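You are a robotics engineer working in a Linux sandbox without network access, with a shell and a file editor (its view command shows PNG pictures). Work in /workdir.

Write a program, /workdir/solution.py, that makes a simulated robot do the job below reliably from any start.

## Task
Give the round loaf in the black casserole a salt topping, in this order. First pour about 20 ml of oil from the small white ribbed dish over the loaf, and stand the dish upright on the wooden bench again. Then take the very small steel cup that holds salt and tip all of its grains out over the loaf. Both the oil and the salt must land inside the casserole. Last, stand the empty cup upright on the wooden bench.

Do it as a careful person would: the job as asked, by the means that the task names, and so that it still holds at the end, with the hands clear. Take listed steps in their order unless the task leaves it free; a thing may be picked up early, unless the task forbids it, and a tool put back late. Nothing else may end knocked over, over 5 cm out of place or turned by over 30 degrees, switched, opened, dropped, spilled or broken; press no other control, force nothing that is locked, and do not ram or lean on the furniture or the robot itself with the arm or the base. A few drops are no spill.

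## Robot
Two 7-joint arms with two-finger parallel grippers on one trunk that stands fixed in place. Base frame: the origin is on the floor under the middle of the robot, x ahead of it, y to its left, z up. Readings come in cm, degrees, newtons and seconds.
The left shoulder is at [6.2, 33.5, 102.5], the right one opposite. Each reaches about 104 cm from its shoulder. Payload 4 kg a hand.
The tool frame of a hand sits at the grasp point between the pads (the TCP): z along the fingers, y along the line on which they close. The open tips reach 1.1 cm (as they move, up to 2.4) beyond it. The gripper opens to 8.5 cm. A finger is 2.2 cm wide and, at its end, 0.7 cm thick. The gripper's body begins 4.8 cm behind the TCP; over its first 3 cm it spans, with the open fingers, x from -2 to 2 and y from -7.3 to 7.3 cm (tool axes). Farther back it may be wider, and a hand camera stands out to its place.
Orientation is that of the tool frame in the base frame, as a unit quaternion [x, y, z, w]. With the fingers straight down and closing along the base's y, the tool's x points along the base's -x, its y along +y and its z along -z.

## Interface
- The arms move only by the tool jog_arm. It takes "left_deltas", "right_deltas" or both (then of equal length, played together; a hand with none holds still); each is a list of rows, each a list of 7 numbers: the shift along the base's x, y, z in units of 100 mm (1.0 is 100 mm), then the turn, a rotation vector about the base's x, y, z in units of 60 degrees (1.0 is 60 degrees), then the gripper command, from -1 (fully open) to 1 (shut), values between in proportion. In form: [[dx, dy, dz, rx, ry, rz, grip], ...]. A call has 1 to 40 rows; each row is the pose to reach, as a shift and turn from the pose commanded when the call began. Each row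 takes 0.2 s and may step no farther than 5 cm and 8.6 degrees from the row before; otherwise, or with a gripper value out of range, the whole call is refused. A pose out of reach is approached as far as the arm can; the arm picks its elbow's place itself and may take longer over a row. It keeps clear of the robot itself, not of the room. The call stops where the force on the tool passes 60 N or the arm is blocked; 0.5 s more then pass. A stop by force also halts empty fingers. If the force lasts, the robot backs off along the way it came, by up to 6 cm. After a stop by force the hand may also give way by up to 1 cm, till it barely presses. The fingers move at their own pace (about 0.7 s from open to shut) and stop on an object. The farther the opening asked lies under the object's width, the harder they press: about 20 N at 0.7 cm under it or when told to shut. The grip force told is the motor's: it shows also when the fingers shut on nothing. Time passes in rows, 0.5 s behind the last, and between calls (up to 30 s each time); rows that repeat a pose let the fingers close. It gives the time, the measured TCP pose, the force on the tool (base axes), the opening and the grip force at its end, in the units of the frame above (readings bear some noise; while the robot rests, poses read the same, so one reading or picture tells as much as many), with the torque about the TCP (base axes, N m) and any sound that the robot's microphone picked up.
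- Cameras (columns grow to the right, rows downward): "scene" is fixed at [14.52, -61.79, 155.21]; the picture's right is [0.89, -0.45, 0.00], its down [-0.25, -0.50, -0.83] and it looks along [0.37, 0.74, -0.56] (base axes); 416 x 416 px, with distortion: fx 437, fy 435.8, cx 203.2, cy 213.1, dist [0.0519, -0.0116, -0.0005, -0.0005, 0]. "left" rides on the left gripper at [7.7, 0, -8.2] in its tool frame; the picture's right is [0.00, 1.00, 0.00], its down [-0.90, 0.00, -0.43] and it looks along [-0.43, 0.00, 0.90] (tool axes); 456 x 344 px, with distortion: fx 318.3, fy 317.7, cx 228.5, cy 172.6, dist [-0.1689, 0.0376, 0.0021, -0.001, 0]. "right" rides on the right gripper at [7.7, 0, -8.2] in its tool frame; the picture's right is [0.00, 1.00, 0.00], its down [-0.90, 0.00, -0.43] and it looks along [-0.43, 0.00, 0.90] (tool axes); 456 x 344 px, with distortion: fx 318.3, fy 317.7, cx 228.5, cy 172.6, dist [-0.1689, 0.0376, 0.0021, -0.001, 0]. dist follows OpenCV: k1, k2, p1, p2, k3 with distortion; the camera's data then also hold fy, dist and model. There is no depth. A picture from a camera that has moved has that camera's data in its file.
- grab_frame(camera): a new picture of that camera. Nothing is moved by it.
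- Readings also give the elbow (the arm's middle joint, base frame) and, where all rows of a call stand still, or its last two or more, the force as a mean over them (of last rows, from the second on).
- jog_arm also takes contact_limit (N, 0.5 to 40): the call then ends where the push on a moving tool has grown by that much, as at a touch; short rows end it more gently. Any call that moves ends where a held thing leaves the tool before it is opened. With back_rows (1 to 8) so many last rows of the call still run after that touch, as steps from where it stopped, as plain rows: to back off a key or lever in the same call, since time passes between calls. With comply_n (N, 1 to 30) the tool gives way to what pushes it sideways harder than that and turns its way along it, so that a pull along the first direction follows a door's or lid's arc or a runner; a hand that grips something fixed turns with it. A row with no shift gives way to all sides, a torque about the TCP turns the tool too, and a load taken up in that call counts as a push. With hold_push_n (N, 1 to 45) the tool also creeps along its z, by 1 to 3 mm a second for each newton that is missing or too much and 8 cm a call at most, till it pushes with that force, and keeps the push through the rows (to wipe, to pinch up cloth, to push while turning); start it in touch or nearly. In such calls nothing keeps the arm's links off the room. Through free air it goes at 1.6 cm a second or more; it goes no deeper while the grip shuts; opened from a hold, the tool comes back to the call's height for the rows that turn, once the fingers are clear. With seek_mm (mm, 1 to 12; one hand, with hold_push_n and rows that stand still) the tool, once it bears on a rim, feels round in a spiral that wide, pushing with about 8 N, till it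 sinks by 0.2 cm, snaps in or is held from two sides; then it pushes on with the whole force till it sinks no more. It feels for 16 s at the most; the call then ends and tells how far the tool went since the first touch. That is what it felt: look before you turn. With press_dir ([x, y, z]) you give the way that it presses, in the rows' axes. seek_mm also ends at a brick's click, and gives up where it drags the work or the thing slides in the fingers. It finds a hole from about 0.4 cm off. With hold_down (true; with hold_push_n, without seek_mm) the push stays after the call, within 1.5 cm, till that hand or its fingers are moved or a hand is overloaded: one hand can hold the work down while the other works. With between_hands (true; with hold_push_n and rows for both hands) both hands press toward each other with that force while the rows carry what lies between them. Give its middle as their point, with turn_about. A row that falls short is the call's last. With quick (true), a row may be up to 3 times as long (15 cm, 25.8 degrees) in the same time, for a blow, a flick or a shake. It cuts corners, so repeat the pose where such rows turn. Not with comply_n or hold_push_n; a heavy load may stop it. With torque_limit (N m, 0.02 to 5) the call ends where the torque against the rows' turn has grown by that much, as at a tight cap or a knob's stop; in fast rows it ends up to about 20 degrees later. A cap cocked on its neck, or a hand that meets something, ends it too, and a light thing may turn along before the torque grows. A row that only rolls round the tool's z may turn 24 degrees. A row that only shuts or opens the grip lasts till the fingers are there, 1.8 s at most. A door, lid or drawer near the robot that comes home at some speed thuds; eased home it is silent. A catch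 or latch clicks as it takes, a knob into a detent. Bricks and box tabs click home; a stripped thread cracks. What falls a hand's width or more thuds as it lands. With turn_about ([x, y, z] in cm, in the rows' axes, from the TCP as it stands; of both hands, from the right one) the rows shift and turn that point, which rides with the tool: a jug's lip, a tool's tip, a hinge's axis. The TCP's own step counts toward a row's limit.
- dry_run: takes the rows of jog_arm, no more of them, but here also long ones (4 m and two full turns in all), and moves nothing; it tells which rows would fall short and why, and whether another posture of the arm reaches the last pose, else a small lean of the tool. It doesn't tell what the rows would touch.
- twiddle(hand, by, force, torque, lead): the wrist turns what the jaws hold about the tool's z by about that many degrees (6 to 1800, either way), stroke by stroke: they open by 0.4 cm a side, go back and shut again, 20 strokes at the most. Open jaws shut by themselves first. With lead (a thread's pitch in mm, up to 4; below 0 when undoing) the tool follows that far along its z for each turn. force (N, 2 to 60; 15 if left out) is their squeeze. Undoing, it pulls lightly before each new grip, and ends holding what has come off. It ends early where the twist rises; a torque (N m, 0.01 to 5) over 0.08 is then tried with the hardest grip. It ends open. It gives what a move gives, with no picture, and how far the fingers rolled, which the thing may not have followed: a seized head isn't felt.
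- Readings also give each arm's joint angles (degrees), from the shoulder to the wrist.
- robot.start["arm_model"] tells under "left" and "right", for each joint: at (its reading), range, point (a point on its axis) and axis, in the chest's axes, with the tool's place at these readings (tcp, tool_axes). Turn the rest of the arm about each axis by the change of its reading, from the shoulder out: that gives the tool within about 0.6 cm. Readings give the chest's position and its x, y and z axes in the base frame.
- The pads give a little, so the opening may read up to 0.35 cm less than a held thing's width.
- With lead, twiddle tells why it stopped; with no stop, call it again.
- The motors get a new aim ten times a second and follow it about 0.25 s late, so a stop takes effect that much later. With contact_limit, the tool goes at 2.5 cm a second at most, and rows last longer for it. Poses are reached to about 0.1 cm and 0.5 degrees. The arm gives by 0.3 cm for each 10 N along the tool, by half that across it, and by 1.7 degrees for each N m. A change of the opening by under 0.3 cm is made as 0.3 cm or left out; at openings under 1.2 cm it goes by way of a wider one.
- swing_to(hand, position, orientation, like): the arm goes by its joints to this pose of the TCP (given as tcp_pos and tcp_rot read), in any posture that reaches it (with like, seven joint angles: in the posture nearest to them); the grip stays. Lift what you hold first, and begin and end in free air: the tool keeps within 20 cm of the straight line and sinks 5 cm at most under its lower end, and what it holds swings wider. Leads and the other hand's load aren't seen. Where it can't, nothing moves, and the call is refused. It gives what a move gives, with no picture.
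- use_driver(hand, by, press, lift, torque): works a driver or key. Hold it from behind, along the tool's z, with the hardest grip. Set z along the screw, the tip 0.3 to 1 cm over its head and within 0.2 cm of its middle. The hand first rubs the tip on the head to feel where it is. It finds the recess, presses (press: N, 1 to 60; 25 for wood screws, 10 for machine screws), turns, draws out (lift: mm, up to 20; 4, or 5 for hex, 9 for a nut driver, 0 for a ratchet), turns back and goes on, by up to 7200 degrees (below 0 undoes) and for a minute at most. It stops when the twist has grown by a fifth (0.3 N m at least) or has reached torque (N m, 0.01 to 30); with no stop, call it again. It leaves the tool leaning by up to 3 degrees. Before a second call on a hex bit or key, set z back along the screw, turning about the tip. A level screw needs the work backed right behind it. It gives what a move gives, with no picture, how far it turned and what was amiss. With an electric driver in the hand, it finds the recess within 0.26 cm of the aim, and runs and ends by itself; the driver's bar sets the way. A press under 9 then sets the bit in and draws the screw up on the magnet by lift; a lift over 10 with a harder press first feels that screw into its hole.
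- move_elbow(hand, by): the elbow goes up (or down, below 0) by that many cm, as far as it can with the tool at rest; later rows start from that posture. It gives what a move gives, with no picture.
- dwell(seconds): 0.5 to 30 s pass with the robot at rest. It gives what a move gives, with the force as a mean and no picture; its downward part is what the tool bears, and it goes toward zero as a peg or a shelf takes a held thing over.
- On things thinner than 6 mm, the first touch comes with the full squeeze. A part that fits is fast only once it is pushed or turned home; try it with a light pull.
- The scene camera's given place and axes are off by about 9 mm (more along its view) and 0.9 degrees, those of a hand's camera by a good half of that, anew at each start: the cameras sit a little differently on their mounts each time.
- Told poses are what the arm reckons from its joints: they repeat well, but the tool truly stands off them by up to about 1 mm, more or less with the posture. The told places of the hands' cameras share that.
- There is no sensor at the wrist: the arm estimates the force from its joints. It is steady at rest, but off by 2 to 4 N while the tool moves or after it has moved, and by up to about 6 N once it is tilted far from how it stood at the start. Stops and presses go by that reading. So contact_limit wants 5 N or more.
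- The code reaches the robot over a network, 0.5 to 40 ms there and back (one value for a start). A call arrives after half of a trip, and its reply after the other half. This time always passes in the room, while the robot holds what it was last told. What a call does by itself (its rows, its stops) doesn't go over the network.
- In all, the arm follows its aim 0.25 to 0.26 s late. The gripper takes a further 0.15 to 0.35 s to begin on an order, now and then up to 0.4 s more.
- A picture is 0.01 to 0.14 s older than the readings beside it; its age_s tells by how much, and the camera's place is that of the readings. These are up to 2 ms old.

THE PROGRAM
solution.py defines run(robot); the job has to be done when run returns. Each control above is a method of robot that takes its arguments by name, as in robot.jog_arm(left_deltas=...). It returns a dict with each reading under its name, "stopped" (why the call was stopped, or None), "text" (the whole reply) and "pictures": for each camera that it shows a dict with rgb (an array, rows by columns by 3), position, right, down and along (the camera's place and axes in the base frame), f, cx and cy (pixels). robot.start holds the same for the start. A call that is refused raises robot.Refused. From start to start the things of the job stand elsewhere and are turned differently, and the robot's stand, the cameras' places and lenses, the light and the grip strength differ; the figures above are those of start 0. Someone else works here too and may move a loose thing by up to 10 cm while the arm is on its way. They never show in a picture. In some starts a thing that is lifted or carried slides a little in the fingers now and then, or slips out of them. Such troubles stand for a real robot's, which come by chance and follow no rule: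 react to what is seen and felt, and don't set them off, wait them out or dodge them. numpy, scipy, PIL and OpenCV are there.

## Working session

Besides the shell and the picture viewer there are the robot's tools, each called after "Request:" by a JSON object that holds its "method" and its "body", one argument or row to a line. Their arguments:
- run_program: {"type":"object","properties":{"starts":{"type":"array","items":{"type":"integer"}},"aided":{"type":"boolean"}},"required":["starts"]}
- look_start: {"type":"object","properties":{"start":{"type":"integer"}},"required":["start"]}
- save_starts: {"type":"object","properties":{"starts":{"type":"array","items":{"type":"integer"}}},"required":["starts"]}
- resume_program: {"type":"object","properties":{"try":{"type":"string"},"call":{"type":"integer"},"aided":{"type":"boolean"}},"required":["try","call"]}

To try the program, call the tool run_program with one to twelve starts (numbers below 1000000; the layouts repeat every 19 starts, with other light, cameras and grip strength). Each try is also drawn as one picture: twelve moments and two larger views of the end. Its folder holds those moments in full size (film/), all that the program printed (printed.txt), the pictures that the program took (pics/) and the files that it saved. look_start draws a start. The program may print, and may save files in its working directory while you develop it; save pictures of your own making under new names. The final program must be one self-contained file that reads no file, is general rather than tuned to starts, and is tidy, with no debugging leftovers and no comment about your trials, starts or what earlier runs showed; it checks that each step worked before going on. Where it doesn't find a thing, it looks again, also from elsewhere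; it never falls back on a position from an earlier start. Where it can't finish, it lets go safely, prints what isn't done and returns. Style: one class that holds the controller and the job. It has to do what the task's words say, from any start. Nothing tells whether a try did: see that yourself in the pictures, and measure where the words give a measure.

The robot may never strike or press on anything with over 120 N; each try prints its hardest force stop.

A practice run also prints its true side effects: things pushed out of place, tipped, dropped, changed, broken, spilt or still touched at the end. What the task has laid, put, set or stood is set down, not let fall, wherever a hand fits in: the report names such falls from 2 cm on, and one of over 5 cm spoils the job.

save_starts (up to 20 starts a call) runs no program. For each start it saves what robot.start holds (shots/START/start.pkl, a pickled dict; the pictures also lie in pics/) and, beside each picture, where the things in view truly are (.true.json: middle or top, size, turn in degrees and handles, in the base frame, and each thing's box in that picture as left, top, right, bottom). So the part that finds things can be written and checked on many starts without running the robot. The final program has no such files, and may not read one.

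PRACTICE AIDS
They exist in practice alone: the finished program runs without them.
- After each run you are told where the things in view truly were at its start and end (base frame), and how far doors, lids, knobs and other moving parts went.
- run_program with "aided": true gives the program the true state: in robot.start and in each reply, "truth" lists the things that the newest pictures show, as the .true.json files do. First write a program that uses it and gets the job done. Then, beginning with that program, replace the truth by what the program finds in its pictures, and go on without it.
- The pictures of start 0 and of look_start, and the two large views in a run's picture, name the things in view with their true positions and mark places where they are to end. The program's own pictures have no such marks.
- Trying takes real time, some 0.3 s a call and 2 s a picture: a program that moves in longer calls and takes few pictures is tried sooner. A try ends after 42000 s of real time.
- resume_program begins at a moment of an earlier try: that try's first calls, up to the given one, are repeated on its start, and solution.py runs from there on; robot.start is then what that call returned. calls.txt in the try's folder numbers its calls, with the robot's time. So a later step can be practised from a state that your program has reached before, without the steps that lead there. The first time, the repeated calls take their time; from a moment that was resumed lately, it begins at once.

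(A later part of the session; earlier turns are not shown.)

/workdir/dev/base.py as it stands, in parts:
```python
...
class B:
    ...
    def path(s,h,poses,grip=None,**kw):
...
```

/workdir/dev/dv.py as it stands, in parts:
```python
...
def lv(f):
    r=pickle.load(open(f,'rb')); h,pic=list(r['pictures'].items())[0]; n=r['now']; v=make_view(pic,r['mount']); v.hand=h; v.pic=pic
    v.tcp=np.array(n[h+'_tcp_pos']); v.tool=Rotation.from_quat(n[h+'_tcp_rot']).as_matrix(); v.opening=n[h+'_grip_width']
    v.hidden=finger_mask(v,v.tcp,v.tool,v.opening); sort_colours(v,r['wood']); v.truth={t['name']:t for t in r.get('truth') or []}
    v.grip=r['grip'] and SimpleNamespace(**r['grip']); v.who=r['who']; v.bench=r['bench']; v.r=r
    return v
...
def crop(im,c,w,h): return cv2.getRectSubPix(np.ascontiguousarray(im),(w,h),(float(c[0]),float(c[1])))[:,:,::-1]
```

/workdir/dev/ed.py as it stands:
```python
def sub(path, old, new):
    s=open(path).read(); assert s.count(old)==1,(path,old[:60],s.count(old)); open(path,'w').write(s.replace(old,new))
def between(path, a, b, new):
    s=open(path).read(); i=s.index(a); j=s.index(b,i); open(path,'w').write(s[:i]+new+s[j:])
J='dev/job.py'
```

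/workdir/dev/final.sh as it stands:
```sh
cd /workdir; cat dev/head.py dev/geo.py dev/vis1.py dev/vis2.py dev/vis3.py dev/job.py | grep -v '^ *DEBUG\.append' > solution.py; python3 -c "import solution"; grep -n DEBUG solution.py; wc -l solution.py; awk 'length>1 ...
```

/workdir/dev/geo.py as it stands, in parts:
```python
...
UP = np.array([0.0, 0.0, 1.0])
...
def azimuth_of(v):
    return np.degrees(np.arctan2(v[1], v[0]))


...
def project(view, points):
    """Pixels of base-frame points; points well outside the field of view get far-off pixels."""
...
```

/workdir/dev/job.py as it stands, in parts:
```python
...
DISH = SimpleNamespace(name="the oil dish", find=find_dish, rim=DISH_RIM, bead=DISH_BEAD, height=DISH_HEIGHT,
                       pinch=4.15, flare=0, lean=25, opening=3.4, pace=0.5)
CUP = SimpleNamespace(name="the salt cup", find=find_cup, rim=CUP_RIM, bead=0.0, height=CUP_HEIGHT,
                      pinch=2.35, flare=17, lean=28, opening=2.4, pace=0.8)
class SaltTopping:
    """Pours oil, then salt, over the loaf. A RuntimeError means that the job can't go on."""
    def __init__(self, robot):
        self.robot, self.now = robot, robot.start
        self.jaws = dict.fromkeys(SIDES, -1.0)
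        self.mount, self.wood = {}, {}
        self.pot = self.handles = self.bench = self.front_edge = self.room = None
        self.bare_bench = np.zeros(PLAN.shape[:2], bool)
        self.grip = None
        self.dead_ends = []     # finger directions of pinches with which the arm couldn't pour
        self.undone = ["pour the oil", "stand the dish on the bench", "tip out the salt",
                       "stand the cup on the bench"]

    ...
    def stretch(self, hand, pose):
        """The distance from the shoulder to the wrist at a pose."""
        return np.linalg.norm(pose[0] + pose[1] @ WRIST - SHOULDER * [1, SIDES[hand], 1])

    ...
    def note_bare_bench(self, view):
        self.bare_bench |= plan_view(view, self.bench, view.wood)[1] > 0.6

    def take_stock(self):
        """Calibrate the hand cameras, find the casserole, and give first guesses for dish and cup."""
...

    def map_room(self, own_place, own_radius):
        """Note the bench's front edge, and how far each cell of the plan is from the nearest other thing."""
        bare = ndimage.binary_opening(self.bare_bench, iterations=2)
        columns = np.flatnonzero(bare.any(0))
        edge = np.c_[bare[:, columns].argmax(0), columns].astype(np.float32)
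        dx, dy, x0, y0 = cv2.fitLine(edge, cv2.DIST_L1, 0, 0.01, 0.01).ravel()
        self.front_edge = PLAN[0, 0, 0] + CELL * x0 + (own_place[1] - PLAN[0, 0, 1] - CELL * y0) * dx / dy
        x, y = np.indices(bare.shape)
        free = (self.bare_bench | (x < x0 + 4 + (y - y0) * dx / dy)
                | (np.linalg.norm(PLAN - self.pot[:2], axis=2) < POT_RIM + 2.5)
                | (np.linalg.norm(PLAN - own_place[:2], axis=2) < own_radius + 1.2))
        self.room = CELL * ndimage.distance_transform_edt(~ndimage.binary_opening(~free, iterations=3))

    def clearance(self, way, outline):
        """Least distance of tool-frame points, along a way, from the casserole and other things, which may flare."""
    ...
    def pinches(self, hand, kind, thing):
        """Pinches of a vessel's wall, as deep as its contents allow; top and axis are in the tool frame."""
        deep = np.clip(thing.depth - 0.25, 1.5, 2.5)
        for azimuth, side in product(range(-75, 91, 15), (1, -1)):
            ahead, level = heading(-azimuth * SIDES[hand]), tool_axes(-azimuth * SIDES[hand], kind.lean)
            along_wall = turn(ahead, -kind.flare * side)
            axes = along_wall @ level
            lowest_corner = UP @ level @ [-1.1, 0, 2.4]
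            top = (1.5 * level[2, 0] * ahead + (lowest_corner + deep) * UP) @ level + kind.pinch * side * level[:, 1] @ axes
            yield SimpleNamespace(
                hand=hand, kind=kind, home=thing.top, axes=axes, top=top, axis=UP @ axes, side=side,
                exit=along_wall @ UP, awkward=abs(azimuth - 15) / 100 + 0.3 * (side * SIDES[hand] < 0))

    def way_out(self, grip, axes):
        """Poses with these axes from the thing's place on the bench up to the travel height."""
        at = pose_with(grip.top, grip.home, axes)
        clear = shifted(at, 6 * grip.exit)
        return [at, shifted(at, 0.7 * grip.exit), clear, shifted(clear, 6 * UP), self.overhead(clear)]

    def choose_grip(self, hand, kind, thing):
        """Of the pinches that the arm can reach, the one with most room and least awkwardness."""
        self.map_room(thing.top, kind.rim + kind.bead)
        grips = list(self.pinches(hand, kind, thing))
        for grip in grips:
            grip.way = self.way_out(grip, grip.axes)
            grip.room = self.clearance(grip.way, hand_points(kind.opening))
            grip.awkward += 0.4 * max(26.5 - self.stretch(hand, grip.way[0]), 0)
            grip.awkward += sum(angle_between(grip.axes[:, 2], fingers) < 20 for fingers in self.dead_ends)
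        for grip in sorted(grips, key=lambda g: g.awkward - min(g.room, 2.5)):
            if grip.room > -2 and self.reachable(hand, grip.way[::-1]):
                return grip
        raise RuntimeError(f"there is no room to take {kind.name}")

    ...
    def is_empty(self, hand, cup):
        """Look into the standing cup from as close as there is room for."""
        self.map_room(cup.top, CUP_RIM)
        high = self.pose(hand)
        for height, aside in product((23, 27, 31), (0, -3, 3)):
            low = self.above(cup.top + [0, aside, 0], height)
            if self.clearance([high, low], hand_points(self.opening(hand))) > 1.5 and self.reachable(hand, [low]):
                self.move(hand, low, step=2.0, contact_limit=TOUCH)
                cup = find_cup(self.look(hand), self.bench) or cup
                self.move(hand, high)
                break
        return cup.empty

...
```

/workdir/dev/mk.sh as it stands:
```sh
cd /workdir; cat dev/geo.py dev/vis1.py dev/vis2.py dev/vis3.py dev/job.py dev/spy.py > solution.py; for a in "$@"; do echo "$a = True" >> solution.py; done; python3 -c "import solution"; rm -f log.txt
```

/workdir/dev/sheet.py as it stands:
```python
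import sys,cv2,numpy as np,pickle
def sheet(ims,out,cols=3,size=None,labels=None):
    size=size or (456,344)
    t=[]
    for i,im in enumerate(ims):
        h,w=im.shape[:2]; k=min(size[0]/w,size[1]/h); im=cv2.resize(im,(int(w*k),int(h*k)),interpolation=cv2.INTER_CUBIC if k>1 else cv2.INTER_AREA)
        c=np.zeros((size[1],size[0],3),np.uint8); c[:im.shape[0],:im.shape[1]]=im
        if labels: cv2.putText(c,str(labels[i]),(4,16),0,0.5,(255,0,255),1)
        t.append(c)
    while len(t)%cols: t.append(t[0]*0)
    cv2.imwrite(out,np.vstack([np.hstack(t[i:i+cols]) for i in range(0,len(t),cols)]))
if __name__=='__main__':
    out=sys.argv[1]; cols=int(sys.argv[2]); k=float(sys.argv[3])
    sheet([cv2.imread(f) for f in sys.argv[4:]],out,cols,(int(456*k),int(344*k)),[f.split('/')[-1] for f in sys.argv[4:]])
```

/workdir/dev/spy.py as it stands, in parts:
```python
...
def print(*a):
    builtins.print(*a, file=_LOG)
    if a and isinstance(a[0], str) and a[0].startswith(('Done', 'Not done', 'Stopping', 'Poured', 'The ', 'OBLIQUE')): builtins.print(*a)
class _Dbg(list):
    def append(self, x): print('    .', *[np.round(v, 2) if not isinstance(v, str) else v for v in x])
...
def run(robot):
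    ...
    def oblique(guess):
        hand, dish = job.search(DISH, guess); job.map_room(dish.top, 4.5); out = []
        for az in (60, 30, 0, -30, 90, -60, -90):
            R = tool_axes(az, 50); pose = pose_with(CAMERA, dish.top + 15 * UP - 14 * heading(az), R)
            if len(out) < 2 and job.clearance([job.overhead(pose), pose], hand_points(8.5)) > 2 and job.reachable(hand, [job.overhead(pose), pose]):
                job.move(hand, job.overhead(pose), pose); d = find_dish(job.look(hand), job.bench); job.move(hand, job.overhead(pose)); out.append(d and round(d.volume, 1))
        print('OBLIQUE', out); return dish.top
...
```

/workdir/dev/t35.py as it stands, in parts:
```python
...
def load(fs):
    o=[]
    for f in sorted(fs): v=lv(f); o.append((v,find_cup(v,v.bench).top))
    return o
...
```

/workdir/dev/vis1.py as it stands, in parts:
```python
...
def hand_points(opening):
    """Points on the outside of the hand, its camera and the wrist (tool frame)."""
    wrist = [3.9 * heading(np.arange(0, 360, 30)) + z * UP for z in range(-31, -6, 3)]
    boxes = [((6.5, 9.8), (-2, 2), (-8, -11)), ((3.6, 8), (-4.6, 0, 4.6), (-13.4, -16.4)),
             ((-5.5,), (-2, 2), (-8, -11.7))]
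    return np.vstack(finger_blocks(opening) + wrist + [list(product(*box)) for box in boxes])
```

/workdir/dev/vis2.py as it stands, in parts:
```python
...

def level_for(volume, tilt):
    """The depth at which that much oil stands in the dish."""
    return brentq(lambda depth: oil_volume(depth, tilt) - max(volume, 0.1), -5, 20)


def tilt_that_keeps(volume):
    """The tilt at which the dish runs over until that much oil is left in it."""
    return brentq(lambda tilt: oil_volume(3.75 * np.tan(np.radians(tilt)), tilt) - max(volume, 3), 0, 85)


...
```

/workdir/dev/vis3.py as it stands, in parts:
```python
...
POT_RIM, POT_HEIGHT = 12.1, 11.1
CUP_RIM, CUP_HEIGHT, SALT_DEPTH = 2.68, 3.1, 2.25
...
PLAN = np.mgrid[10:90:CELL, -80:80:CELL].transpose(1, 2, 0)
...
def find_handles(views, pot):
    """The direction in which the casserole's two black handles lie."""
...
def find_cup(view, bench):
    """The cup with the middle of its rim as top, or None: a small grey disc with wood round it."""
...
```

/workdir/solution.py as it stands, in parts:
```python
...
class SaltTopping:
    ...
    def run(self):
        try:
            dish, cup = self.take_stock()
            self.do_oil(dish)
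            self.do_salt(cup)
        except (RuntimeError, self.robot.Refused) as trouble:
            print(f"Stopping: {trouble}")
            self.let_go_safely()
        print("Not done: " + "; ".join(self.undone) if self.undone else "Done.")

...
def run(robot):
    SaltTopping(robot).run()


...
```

View /workdir/dev/v.png

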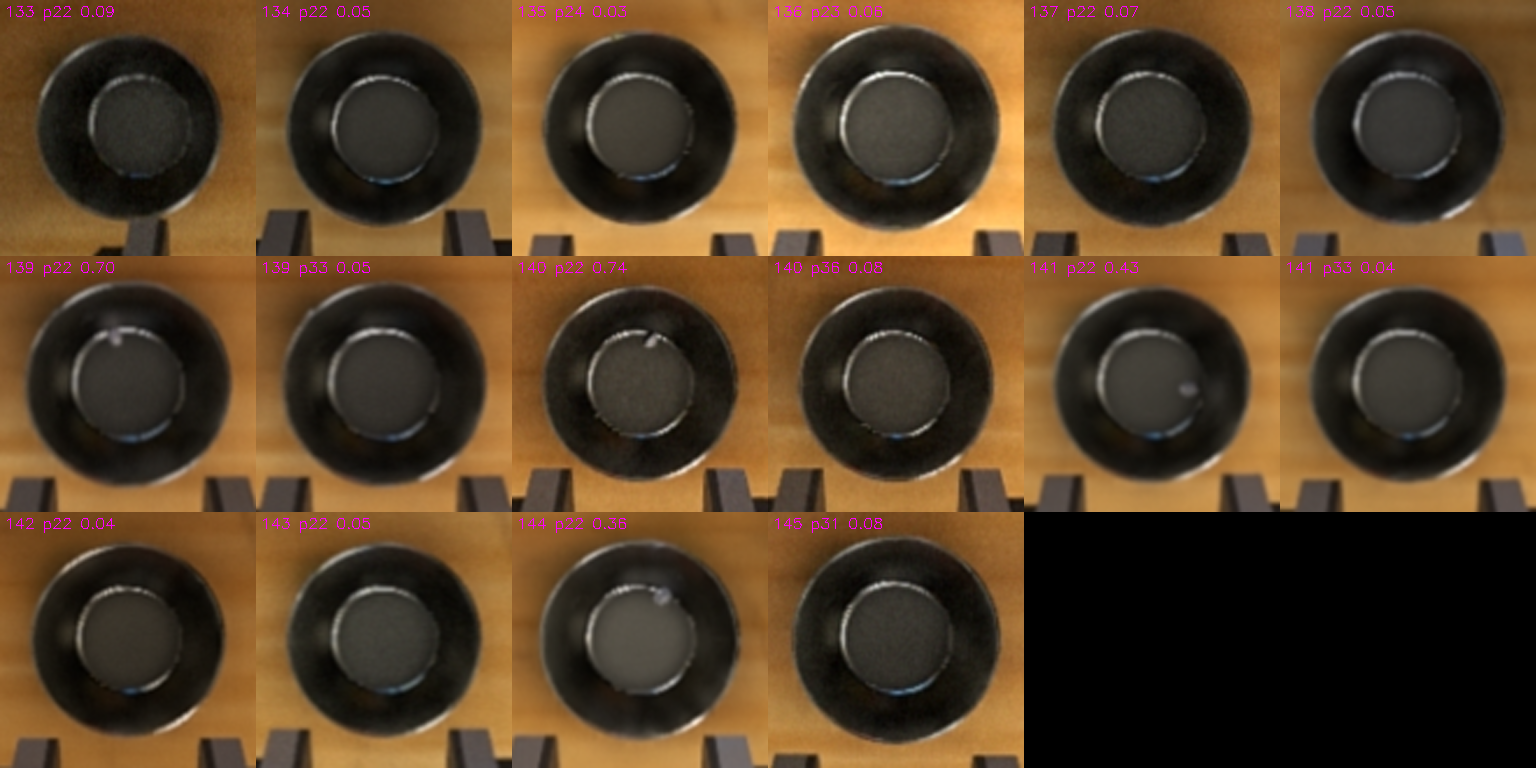

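```bash
cd /workdir; ls runs/040_start144 runs/040_start144/pics | head -70 | tr '\n' ' '; cat > dev/t36.py <<'EOF'
exec(open('dev/dv.py').read())
class R: start={}; 
j=SaltTopping(R); d='runs/040_start144'
vs=[lv(f) for f in sorted(glob.glob(d+'/p*.pkl'))]
j.bench=vs[0].bench; j.pot=np.array([57,7,j.bench+POT_HEIGHT])
for v in vs:
    if v.who[0]=='look_down': j.note_bare_bench(v)
j.handles=find_handles([vs[-1]],j.pot); print(j.handles)
cup=find_cup(vs[-1],j.bench); print(cup)
j.map_room(cup.top,CUP_RIM)
for g in j.pinches('left',CUP,cup):
    g.way=j.way_out(g,g.axes); r=j.clearance(g.way,hand_points(CUP.opening))
    room=j.room; j.room=room*0+50; rp=j.clearance(g.way,hand_points(CUP.opening)); j.room=room
    print(round(azimuth_of(g.axes[:,0])),g.side,round(r,2),'pot',round(rp,2),'stretch',round(j.stretch('left',g.way[0]),1))
cv2.imwrite('dev/v.png',cv2.resize(np.clip(j.room*25,0,255).astype(np.uint8)[::-1,::-1],None,fx=2,fy=2))
EOF
python3 dev/t36.py
```

```text
runs/040_start144: calls.txt film film.png log.txt p01.pkl p02.pkl p03.pkl p04.pkl p05.pkl p06.pkl p07.pkl p08.pkl p09.pkl p10.pkl p11.pkl p12.pkl p13.pkl p14.pkl p15.pkl p16.pkl p17.pkl p18.pkl p19.pkl p20.pkl p21.pkl p22.pkl p23.pkl p24.pkl p25.pkl pics printed.txt solution.py  runs/040_start144/pics: 000_left.json 000_left.png 000_right.json 000_right.png 000_scene.json 000_scene.png 006_right.json 006_right.png 014_right.json 014_right.png 017_right.json 017_right.png 024_right.json 024_right.png 029_right.json 029_right.png 035_right.json 035_right.png 036_right.json 036_right.png 042_right.json 042_right.png 049_right.json 049_right.png 056_right.json 056_right.png 070_right.json 070_right.png 080_left.json 080_left.png 088_left.json 088_left.png 090_left.json 090_left.png 096_left.json [-0.1   0.99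  0.  ]
namespace(top=array([55.31, 22.63, 90.19]), depth=2.25, empty=np.False_)
84 1 -3.01 pot -3.01 stretch 44.2
66 -1 -8.39 pot -8.39 stretch 63.8
69 1 -2.4 pot -2.29 stretch 40.1
51 -1 -9.32 pot -9.32 stretch 60.3
54 1 -2.4 pot -1.82 stretch 36.9
36 -1 -7.76 pot -7.76 stretch 56.1
39 1 -2.4 pot -1.61 stretch 35.1
21 -1 -9.43 pot -9.43 stretch 51.6
24 1 -2.4 pot -0.77 stretch 35.1
6 -1 -8.56 pot -8.56 stretch 47.0
9 1 -2.4 pot -0.26 stretch 36.8
-9 -1 -6.49 pot -6.49 stretch 42.6
-6 1 -2.4 pot -0.2 stretch 40.0
-24 -1 -3.79 pot -3.79 stretch 38.8
-21 1 -2.4 pot -0.01 stretch 44.0
-39 -1 -2.26 pot -2.09 stretch 36.1
-36 1 -2.4 pot 0.18 stretch 48.6
-54 -1 -2.4 pot -2.15 stretch 34.9
-51 1 -2.4 pot -0.32 stretch 53.2
-69 -1 -2.4 pot -1.35 stretch 35.6
-66 1 -2.4 pot -0.76 stretch 57.6
-84 -1 -2.4 pot -0.96 stretch 37.9
-81 1 -2.4 pot -0.85 stretch 61.5
-99 -1 -2.4 pot -0.76 stretch 41.4
```

View /workdir/dev/v.png

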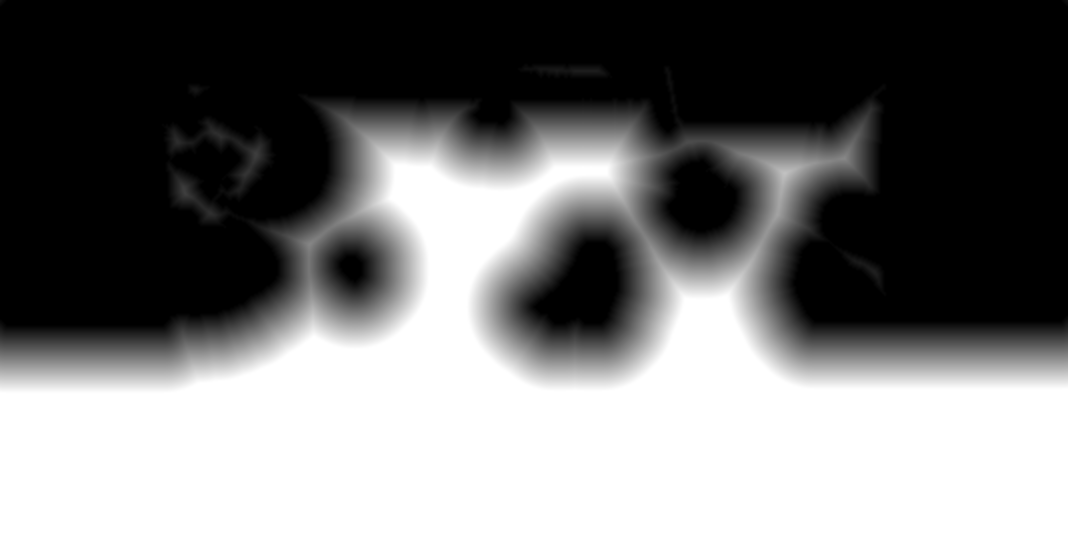

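```bash
cd /workdir; python3 - <<'EOF'
exec(open('dev/ed.py').read())
sub(J, """        self.bare_bench = np.zeros(PLAN.shape[:2], bool)
""", """        self.bare_bench = np.zeros(PLAN.shape[:2], bool)
        self.footprints = {kind.name: self.bare_bench.copy() for kind in (DISH, CUP)}
""")
sub(J, '''    def map_room(self, own_place, own_radius):
        """Note the bench's front edge, and how far each cell of the plan is from the nearest other thing."""
''', '''    def map_room(self, kind, place):
        """Note the bench's front edge, and how far each cell of the plan is from anything but this vessel."""
        self.footprints[kind.name] |= np.linalg.norm(PLAN - place[:2], axis=2) < kind.rim + kind.bead + 1.2
''')
sub(J, "(own_place[1] - PLAN[0, 0, 1]", "(place[1] - PLAN[0, 0, 1]")
sub(J, """        free = (self.bare_bench | (x < x0 + 4 + (y - y0) * dx / dy)
                | (np.linalg.norm(PLAN - self.pot[:2], axis=2) < POT_RIM + 2.5)
                | (np.linalg.norm(PLAN - own_place[:2], axis=2) < own_radius + 1.2))
""", """        free = (self.bare_bench | self.footprints[kind.name] | (x < x0 + 4 + (y - y0) * dx / dy)
                | (np.linalg.norm(PLAN - self.pot[:2], axis=2) < POT_RIM + 2.5))
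""")
sub(J, "self.map_room(thing.top, kind.rim + kind.bead)", "self.map_room(kind, thing.top)")
sub(J, "self.map_room(cup.top, CUP_RIM)", "self.map_room(CUP, cup.top)")
sub(J, """            top = (1.5 * level[2, 0] * ahead + (lowest_corner + deep) * UP) @ level + kind.pinch * side * level[:, 1] @ axes
""", """            rim = (1.5 * level[2, 0] * ahead + (lowest_corner + deep) * UP) @ level
            top = rim + kind.pinch * side * level[:, 1] @ axes
""")
sub('dev/spy.py', "job.map_room(dish.top, 4.5)", "job.map_room(DISH, dish.top)")
EOF
cat runs/040_start144/pics/000_left.json | head -c 900; echo; cat > dev/t36.py <<'EOF'
exec(open('dev/dv.py').read())
import json
def setup(d):
    vs=[lv(f) for f in sorted(glob.glob(d+'/p*.pkl'))]
    n=int(d.split('start')[1])%19
    class R: start=pickle.load(open(glob.glob(f'shots/{n}/start.pkl')[0],'rb'))
    j=SaltTopping(R); j.take_stock()
    for v in vs:
        if v.who[0]=='look_down': j.note_bare_bench(v)
    return j,vs
if __name__=='__main__':
    j,vs=setup('runs/040_start144'); print(j.pot,j.handles)
    j.map_room(CUP,find_cup(vs[-3],j.bench).top)
    cup=find_cup(vs[-1],j.bench); j.map_room(CUP,cup.top)
    for g in j.pinches('left',CUP,cup):
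        g.way=j.way_out(g,g.axes); r=j.clearance(g.way,hand_points(CUP.opening))
        room=j.room; j.room=room*0+50; rp=j.clearance(g.way,hand_points(CUP.opening)); j.room=room
        print(round(azimuth_of(g.axes[:,0])),g.side,round(r,2),'pot',round(rp,2),'stretch',round(j.stretch('left',g.way[0]),1), round(g.awkward,2))
EOF
ls shots | tr '\n' ' '; python3 dev/t36.py
```

```text
{"position": [24.36, 19.78, 131.23], "right": [0.0005, 1.0, 0.0013], "down": [0.9031, -0.0011, 0.4294], "along": [0.4294, 0.001, -0.9031], "f": 318.3, "cx": 228.5, "cy": 172.6, "fy": 317.7, "dist": [-0.1689, 0.0376, 0.0021, -0.001, 0], "model": "radial", "age_s": 0.042}
0 1 10 11 12 13 14 15 16 17 18 2 3 4 5 6 7 8 9 [56.94  6.83 97.73] [-0.99  0.1   0.  ]
84 1 -2.62 pot -2.62 stretch 44.2 0.9
66 -1 -8.24 pot -8.24 stretch 63.8 1.2
69 1 -1.74 pot -1.74 stretch 40.1 0.75
51 -1 -9.0 pot -9.0 stretch 60.2 1.05
54 1 -1.1 pot -1.1 stretch 36.9 0.6
36 -1 -7.62 pot -7.62 stretch 56.1 0.9
39 1 -0.03 pot -0.03 stretch 35.1 0.45
21 -1 -9.31 pot -9.31 stretch 51.6 0.75
24 1 1.3 pot 1.3 stretch 35.0 0.3
6 -1 -7.76 pot -7.76 stretch 47.0 0.6
9 1 0.83 pot 2.43 stretch 36.7 0.15
-9 -1 -5.7 pot -5.7 stretch 42.5 0.45
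-6 1 0.27 pot 3.22 stretch 39.9 0.0
-24 -1 -3.7 pot -3.7 stretch 38.7 0.3
-21 1 -2.29 pot 3.69 stretch 44.0 0.15
-39 -1 -1.63 pot -1.63 stretch 36.0 0.45
-36 1 -2.35 pot 3.44 stretch 48.5 0.3
-54 -1 -0.39 pot -0.39 stretch 34.8 0.6
-51 1 -1.7 pot 3.18 stretch 53.1 0.45
-69 -1 0.99 pot 0.99 stretch 35.5 0.75
-66 1 -2.4 pot 2.88 stretch 57.5 0.6
-84 -1 2.16 pot 2.16 stretch 37.8 0.9
-81 1 -2.4 pot 2.32 stretch 61.5 0.75
-99 -1 -0.54 pot 2.76 stretch 41.4 1.05
```

```bash
cd /workdir; cat > dev/t37.py <<'EOF'
__name__='x'
exec(open('dev/t36.py').read())
j,vs=setup('runs/040_start144')
j.map_room(CUP,find_cup(vs[-3],j.bench).top)
j.map_room(DISH,np.array([60.6,-25.1,91.6]))
fp={k:v.copy() for k,v in j.footprints.items()}
obs=[((57,7),11.6),((50.4,42),6),((63.6,36.9),7.5),((56.7,-47),5)]
for kind,hand,xs,ys,h in ((CUP,'left',range(66,39,-3),range(38,10,-3),3.1),(DISH,'right',range(70,41,-4),range(-6,-46,-4),4.6)):
    print('   ',' '.join(f'{y:5d}' for y in ys))
    for x in xs:
        row=[]
        for y in ys:
            if any(np.hypot(x-c[0],y-c[1])<r+kind.rim+kind.bead+0.5 for c,r in obs): row.append('    .'); continue
            t=SimpleNamespace(top=np.array([x,y,j.bench+h]),depth=2.25); j.footprints={k:v.copy() for k,v in fp.items()}; j.map_room(kind,t.top)
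            row.append(f"{max(j.clearance(j.way_out(g,g.axes),hand_points(kind.opening)) for g in j.pinches(hand,kind,t) if 25<j.stretch(hand,j.way_out(g,g.axes)[0])<70):5.1f}")
        print(x,' ',' '.join(row),flush=True)
EOF
time python3 dev/t37.py
```

```text
       38    35    32    29    26    23    20    17    14    11
66       .     .     .     .   1.9   1.7   0.5     .     .     .
63       .     .     .     .   1.0   1.3     .     .     .     .
60       .     .     .     .   1.5   1.1     .     .     .     .
57       .     .     .     .   2.3   1.5     .     .     .     .
54       .     .   1.8   2.5   3.2   2.8     .     .     .     .
51       .     .   2.3   3.7   4.3   4.0     .     .     .     .
48       .     .   3.3   4.3   4.7   5.3   3.4     .     .     .
45       .     .   5.2   5.7   6.2   6.6   5.1   3.0     .     .
42     3.3   5.2   7.3   7.5   7.4   7.7   6.0   3.8   1.6  -0.0
       -6   -10   -14   -18   -22   -26   -30   -34   -38   -42
70     0.4   1.5   1.4   1.3   1.5   0.5  -0.2   0.2  -0.4  -1.5
66       .   3.6   4.5   4.3   3.0   3.5   3.1   2.5  -0.3  -1.2
62       .   3.6   5.9   6.7   6.9   6.5   5.3   3.7   1.4     .
58       .   4.7   6.7   8.7  10.5   9.7   8.2   6.0     .     .
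54       .   4.9   8.8  10.6  12.1  11.6  10.0   7.1     .     .
50       .   6.0   9.7  12.7  12.9  13.6  12.1   8.4   4.7     .
46     4.6   7.8  11.2  14.2  14.4  14.1  12.1   8.3   4.7   1.0
42     7.3  10.2  12.8  15.1  14.9  15.4  13.0   9.0   5.1   2.3
real	0m5.155s
user	0m5.346s
sys	0m0.200s
```

```bash
cd /workdir; cat > dev/t38.py <<'EOF'
exec(open('dev/dv.py').read())
ims=[];labs=[]
for d in ('139','140','141','144'):
    for n in (16,18,19,20):
        f=f'runs/040_start{d}/p{n}.pkl'; v=lv(f)
        top=v.tcp+v.tool@v.grip.top
        ims.append(crop(v.rgb,project(v,top)+[0,10],220,200)); labs.append(f"{d} p{n} {v.who[1]}")
sheet(ims,'dev/v.png',4,(352,320),labs)
EOF
python3 dev/t38.py
```

```text
(no output)
```

View /workdir/dev/v.png

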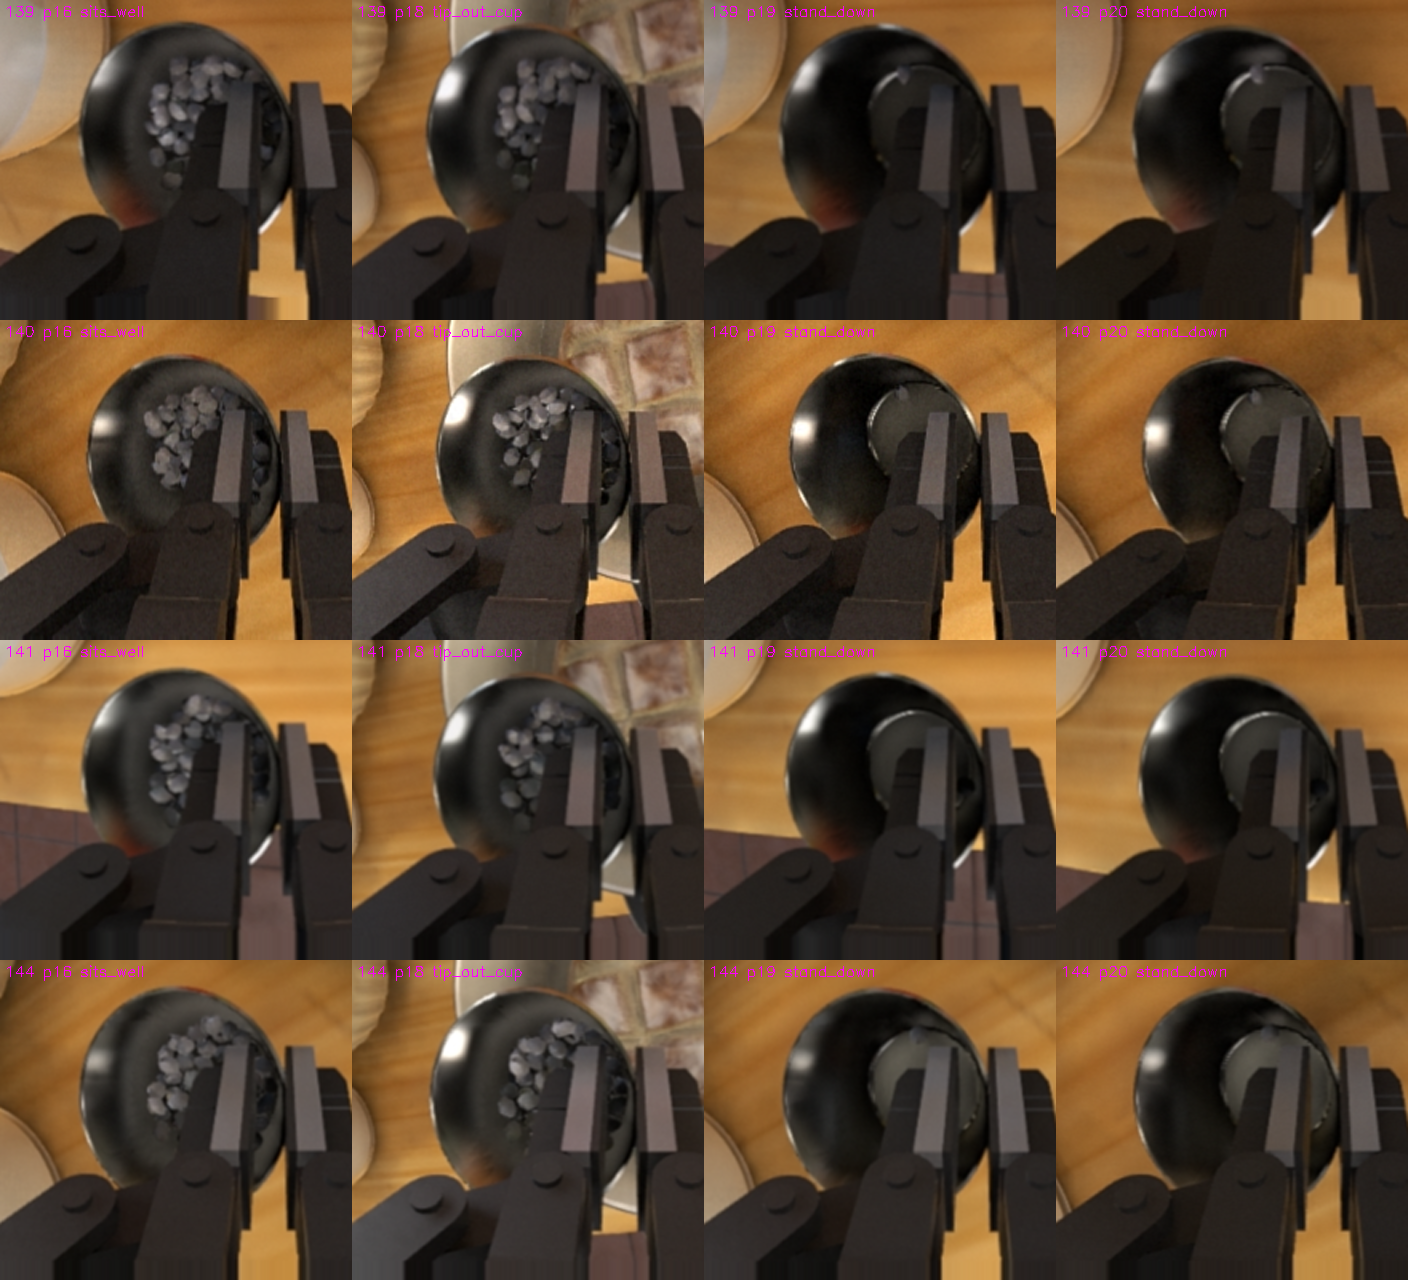

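```bash
cd /workdir; grep -h "GRIP the salt cup" runs/*/log.txt | grep -c "side 1"; grep -h "GRIP the salt cup" runs/*/log.txt | grep -c "side -1"; sh dev/final.sh; cat > dev/replay.py <<'EOF'
import sys,pickle,glob,json; sys.path.insert(0,'/workdir')
from solution import *
from PIL import Image
class Mock:
    class Refused(Exception): pass
    def __init__(s,d):
        s.p=[pickle.load(open(f,'rb')) for f in sorted(glob.glob(d+'/p*.pkl'))]; s.i=0; st=dict(pictures={},stopped=None)
        for h in ('left','right'):
            pic=json.load(open(f'{d}/pics/000_{h}.json')); pic['rgb']=np.array(Image.open(f'{d}/pics/000_{h}.png').convert('RGB')); st['pictures'][h]=pic
            r=next(r for r in s.p if h in r['pictures']); q=r['pictures'][h]; T=Rotation.from_quat(r['now'][h+'_tcp_rot']).as_matrix()
            A=lambda q:np.array([q['right'],q['down'],q['along']]).T
            T0=A(pic)@A(q).T@T; st[h+'_tcp_rot']=Rotation.from_matrix(T0).as_quat()
            st[h+'_tcp_pos']=pic['position']-T0@T.T@(np.array(q['position'])-r['now'][h+'_tcp_pos']); st[h+'_grip_width']=8.51; st[h+'_joint angles']=[0,0,0,90,0,50,0]
        s.start=st; s.now=dict(st)
    def jog_arm(s,**k):
        h='left' if 'left_deltas' in k else 'right'; r=np.array(k[h+'_deltas'][-1]); n=s.now=dict(s.now)
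        n[h+'_tcp_pos']=n[h+'_tcp_pos']+10*r[:3]; n[h+'_tcp_rot']=(Rotation.from_rotvec(60*r[3:6],degrees=True)*Rotation.from_quat(n[h+'_tcp_rot'])).as_quat()
        n[h+'_grip_width']=max(4.3-4.24*r[6],0.8); return n
    def dry_run(s,**k): return {}
    def dwell(s,**k): return s.now
    def grab_frame(s,camera):
        if s.i>=len(s.p): raise RuntimeError('replay is out of pictures')
        s.i+=1; return s.p[s.i-1]
for d in sys.argv[1:]:
    m=Mock(d); print('==',d); run(m); print(m.i,len(m.p))
EOF
python3 dev/replay.py runs/040_start139 runs/040_start140 runs/040_start145 runs/040_start144 runs/039_start133
```

```text
3
71
1149 solution.py
== runs/040_start139Traceback (most recent call last):
  File "/workdir/dev/replay.py", line 25, in <module>
    m=Mock(d); print('==',d); run(m); print(m.i,len(m.p))
                              ~~~^^^
  File "/workdir/solution.py", line 1149, in run
    SaltTopping(robot).run()
    ~~~~~~~~~~~~~~~~~~~~~~^^
  File "/workdir/solution.py", line 569, in run
    self.do_oil(dish)
    ~~~~~~~~~~~^^^^^^
  File "/workdir/solution.py", line 1038, in do_oil
    and self.measure_dish())
        ~~~~~~~~~~~~~~~~~^^
  File "/workdir/solution.py", line 944, in measure_dish
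    dish = fit_standing_dish(self.calm_look(), self.grip.home, 0.001)
                             ~~~~~~~~~~~~~~^^
  File "/workdir/solution.py", line 940, in calm_look
    return self.look(self.grip.hand)
           ~~~~~~~~~^^^^^^^^^^^^^^^^
  File "/workdir/solution.py", line 670, in look
    return self.view_of(hand, self.robot.grab_frame(camera=hand)["pictures"][hand])
                              ~~~~~~~~~~~~~~~~~~~~~~~~~~~~~~~~~~~~~~~~~~~~~~^^^^^^
KeyError: 'right'
```

```bash
cd /workdir; python3 - <<'EOF'
exec(open('dev/ed.py').read())
sub('dev/replay.py',"        s.i+=1; return s.p[s.i-1]","        s.i+=1; s.now.update(s.p[s.i-1]['now']); return s.p[s.i-1]")
sub('dev/replay.py',"m=Mock(d); print('==',d); run(m);","m=Mock(d); print('==',d); import solution; ms=iter([next(r['mount'] for r in m.p if h in r['pictures']) for h in ('left','right')]); solution.fit_mount=lambda *a:next(ms); run(m);")
EOF
python3 dev/replay.py runs/040_start139 runs/040_start140 runs/040_start145 runs/040_start144 runs/039_start133 2>&1 | tail -40; grep -l "GRIP the salt cup.*side 1" runs/*/log.txt; grep -h -A28 "GRIP the salt cup.*side 1" $(grep -l "GRIP the salt cup.*side 1" runs/*/log.txt | tail -1) | cut -c1-170
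```

```text
== runs/040_start139
Poured 18.8 ml of oil; the dish stands on the bench.
The salt is tipped out; the empty cup stands on the bench.
Done.
33 33
== runs/040_start140
Poured 19.9 ml of oil; the dish stands on the bench.
The salt is tipped out; the empty cup stands on the bench.
Done.
36 36
== runs/040_start145
Poured 19.5 ml of oil; the dish stands on the bench.
The salt is tipped out; the empty cup stands on the bench.
Done.
31 31
== runs/040_start144
Poured 19.4 ml of oil; the dish stands on the bench.
Stopping: replay is out of pictures
Not done: tip out the salt; stand the cup on the bench
25 25
== runs/039_start133
Poured 20.2 ml of oil; the dish stands on the bench.
The salt is tipped out; the empty cup stands on the bench.
Done.
22 22
runs/025_start105/log.txt
runs/029_start105/log.txt
runs/036_start116/log.txt
GRIP the salt cup [43.49 28.86 89.86] 0 az 24 side 1 room 2.74 w 0.8 force 33.9
91 PIC p19 ['do_salt', 'run', 'run']
    . cup 0.88 0.97
92 t=163.8 l n=3 [42.01, 31.35, 91.09] w 0.8 J [ 151   -5  163  145   93  -12 -103   10   33  144]    
93 t=166.3 l n=10 [41.74, 32.81, 96.21] w 0.8 J [ 130    5  150  139  130  -26 -138    5   29  144]    
94 PIC p20 ['find_cup_seat', 'sits_well', 'tip_out_cup']
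    . cup seat 0.97 0.09 4.0
95 t=168.6 l n=8 [41.77, 32.79, 112.83] w 0.73 J [ 110   23  149  114  140  -69 -152    2   17  141]    
96 dry ['row 1, 2, 3, 4 (row 1: joint 6, 7 at its end (1 is at the shoulder); short by 7.5 cm and 9.0 degrees; another posture of the arm reaches the last pose']
97 dry ['row 1, 2, 3, 4, 5, 6, 7, 8, 9, 10, 11, 12, 13, 14, 15, 16, 17, 18, 19 (row 1: joint 6, 7 at its end (1 is at the shoulder); short by 7.5 cm and 9.0 de']
98 dry ['row 1, 2, 3, 4, 19 (row 1: joint 6, 7 at its end (1 is at the shoulder); short by 11.0 cm and 20.0 degrees; another posture of the arm reaches the las']
99 dry ['row 1, 2, 3, 4, 5, 6, 7 (row 1: joint 6, 7 at its end (1 is at the shoulder); short by 11.0 cm and 20.0 degrees; another posture of the arm reaches th']
100 dry ['row 1, 2, 3 (row 1: joint 6, 7 at its end (1 is at the shoulder); short by 2.6 cm and 2.0 degrees; another posture of the arm reaches the last pose)']
101 dry ['row 1, 2, 3, 4, 5, 6, 7, 8, 9, 10, 11, 12, 13, 14, 15, 16, 17, 18, 19 (row 1: joint 6, 7 at its end (1 is at the shoulder); short by 2.6 cm and 2.0 de']
102 dry []
103 t=171.8 l n=10 [54.87, 15.13, 112.77] w 0.73 J [ 154  -14  137   86  172  -60 -176   15   36  143]    
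104 PIC p21 ['find_cup_seat', 'sits_well', 'tip_out_cup']
    . cup seat 0.98 0.3 10.51
105 PIC p22 ['check_pot', 'tip_out_cup', 'do_salt']
    . pot 0.86 0.96
106 dry ['row 1, 2, 3, 4, 5, 6, 7, 8, 9, 10, 11, 12, 13, 14, 15, 16, 17, 18, 19 (row 1: joint 1, 7 at its end (1 is at the shoulder); short by 3.1 cm and 62.0 d']
107 dry ['row 1, 2, 3, 4, 5, 6, 7, 8, 9, 10, 11, 12, 13, 14, 15, 16, 17, 18, 19 (row 1: joint 1, 7 at its end (1 is at the shoulder); short by 3.1 cm and 62.0 d']
108 dry ['row 1, 2, 3, 4, 5, 6, 7, 8, 9, 10, 11, 12, 13, 14, 15, 16, 17, 18, 19 (row 1: joint 1, 7 at its end (1 is at the shoulder); short by 3.7 cm and 76.0 d']
109 dry ['row 1, 2, 3, 4, 5, 6, 7, 8, 9, 10, 11, 12, 13, 14, 15, 16, 17, 18, 19 (row 1: joint 1, 7 at its end (1 is at the shoulder); short by 3.7 cm and 76.0 d']
110 dry ['row 1, 2, 3, 4, 5, 6, 7, 8, 9, 10, 11, 12, 13, 14, 15, 16, 17, 18, 19 (row 1: joint 1, 7 at its end (1 is at the shoulder); short by 2.6 cm and 47.0 d']
111 dry ['row 1, 2, 3, 4, 5, 6, 7, 8, 9, 10, 11, 12, 13, 14, 15, 16, 17, 18, 19 (row 1: joint 1, 7 at its end (1 is at the shoulder); short by 2.6 cm and 47.0 d']
112 dry ['row 1, 2, 3, 5, 6, 7 (row 1: joint 7 at its end (1 is at the shoulder); short by 1.4 cm and 5.0 degrees; another posture of the arm reaches the last p']
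113 dry ['row 1, 2, 3, 4, 5, 6, 7, 8, 9, 10, 11, 12, 13, 14, 15, 16, 17, 18, 19 (row 1: joint 7 at its end (1 is at the shoulder); short by 1.4 cm and 5.0 degre']
114 dry ['row 1, 2, 3, 4, 5, 6, 7, 8, 9, 10, 11, 12, 13, 14, 15, 16, 17, 18, 19 (row 1: joint 1, 7 at its end (1 is at the shoulder); short by 3.1 cm and 62.0 d']
```

```bash
cd /workdir; python3 - <<'EOF'
exec(open('dev/ed.py').read())
import re,ast
s=open('solution.py').read(); t=ast.parse(s)
names=[n.name for n in ast.walk(t) if isinstance(n,ast.FunctionDef)]+[x.id for n in t.body if isinstance(n,ast.Assign) for g in n.targets for x in ast.walk(g) if isinstance(x,ast.Name)]
unused=[n for n in names if len(re.findall(r'\b'+n+r'\b',s))<2]; print('unused',unused)
if 'level_for' in unused: between('dev/vis2.py','def level_for','def tilt_that_keeps','')
sub(J,"""        except (RuntimeError, self.robot.Refused) as trouble:
            print(f"Stopping""","""        except (RuntimeError, ValueError, cv2.error, self.robot.Refused) as trouble:
            print(f"Stopping""")
EOF
sh dev/final.sh; python3 dev/replay.py runs/040_start140 runs/040_start141 runs/040_start137; grep -n -i -E "open\(|pickle|truth|trial|debug|import " solution.py; grep -n "#" solution.py | grep -v -- "-----" | cut -c1-170; head -12 solution.py; cp solution.py dev/old/final_a.py
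```

```text
unused ['on_level', 'level_for', '__init__']
1144 solution.py
== runs/040_start140
Poured 19.9 ml of oil; the dish stands on the bench.
The salt is tipped out; the empty cup stands on the bench.
Done.
36 36
== runs/040_start141
Poured 19.3 ml of oil; the dish stands on the bench.
The salt is tipped out; the empty cup stands on the bench.
Done.
33 33
== runs/040_start137
Poured 18.9 ml of oil; the dish stands on the bench.
The salt is tipped out; the empty cup stands on the bench.
Done.
22 22
8:from itertools import product
9:from types import SimpleNamespace
11:import cv2
12:import numpy as np
13:from scipy import ndimage
14:from scipy.optimize import brentq, least_squares
15:from scipy.spatial.transform import Rotation
283:NO_OIL = 3 * DISH_FLOOR         # an oil depth at which only the rim is fitted
284:DISH_SAG = 2.3                  # degrees by which the soft pads let the pinched dish droop
488:    return specks.max() < 0.007 * distance - 0.02       # from farther off, glints on the wall blur into the floor
533:CAMERA, SIGHT, WRIST = np.array([[7.7, 0, -8.2], [-0.43, 0, 0.9], [0, 0, -31.0]])      # in the tool frame
534:TALLEST, TRAVEL = 21.0, 26.0    # over the bench: the things that stand on it, the TCP on its way
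535:TOUCH = 8.0                     # newtons that end a move near the bench
536:SLIDE = 0.7                     # cm that a thing may slide in the fingers before it is taken anew
538:# Both vessels are pinched by their wall. pinch: cm from the vessel's axis to the pads; flare: degrees by
539:# which the wall leans out; lean: degrees by which the fingers slant along it; pace: share of full speed.
557:        self.dead_ends = []     # finger directions of pinches with which the arm couldn't pour
"""Give the loaf in the casserole a salt topping: about 20 ml of oil first, then all of the salt.

Everything is found in the hand cameras' pictures. Each vessel is pinched by its wall, watched for
sliding while it is held, and stood down again where it was taken. The oil is dosed by tilting the
dish in steps and reading the level that is left in it. Lengths are in cm, angles in degrees; a pose
is a pair of a position and a matrix whose columns are the tool's axes.
"""
from itertools import product
from types import SimpleNamespace

import cv2
import numpy as np
```

```bash
cd /workdir; python3 - <<'EOF'
exec(open('dev/ed.py').read())
import re
s=open('solution.py').read(); print(len(re.findall(r'\brays\(',s)))
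between('dev/geo.py','def rays','def in_picture','')
EOF
sh dev/final.sh; grep -n -E "\brays\(|on_level" solution.py; python3 dev/replay.py runs/040_start139 runs/040_start145; cp solution.py dev/old/final_a.py
```

```text
2
1131 solution.py
== runs/040_start139
Poured 18.8 ml of oil; the dish stands on the bench.
The salt is tipped out; the empty cup stands on the bench.
Done.
33 33
== runs/040_start145
Poured 19.5 ml of oil; the dish stands on the bench.
The salt is tipped out; the empty cup stands on the bench.
Done.
31 31
```

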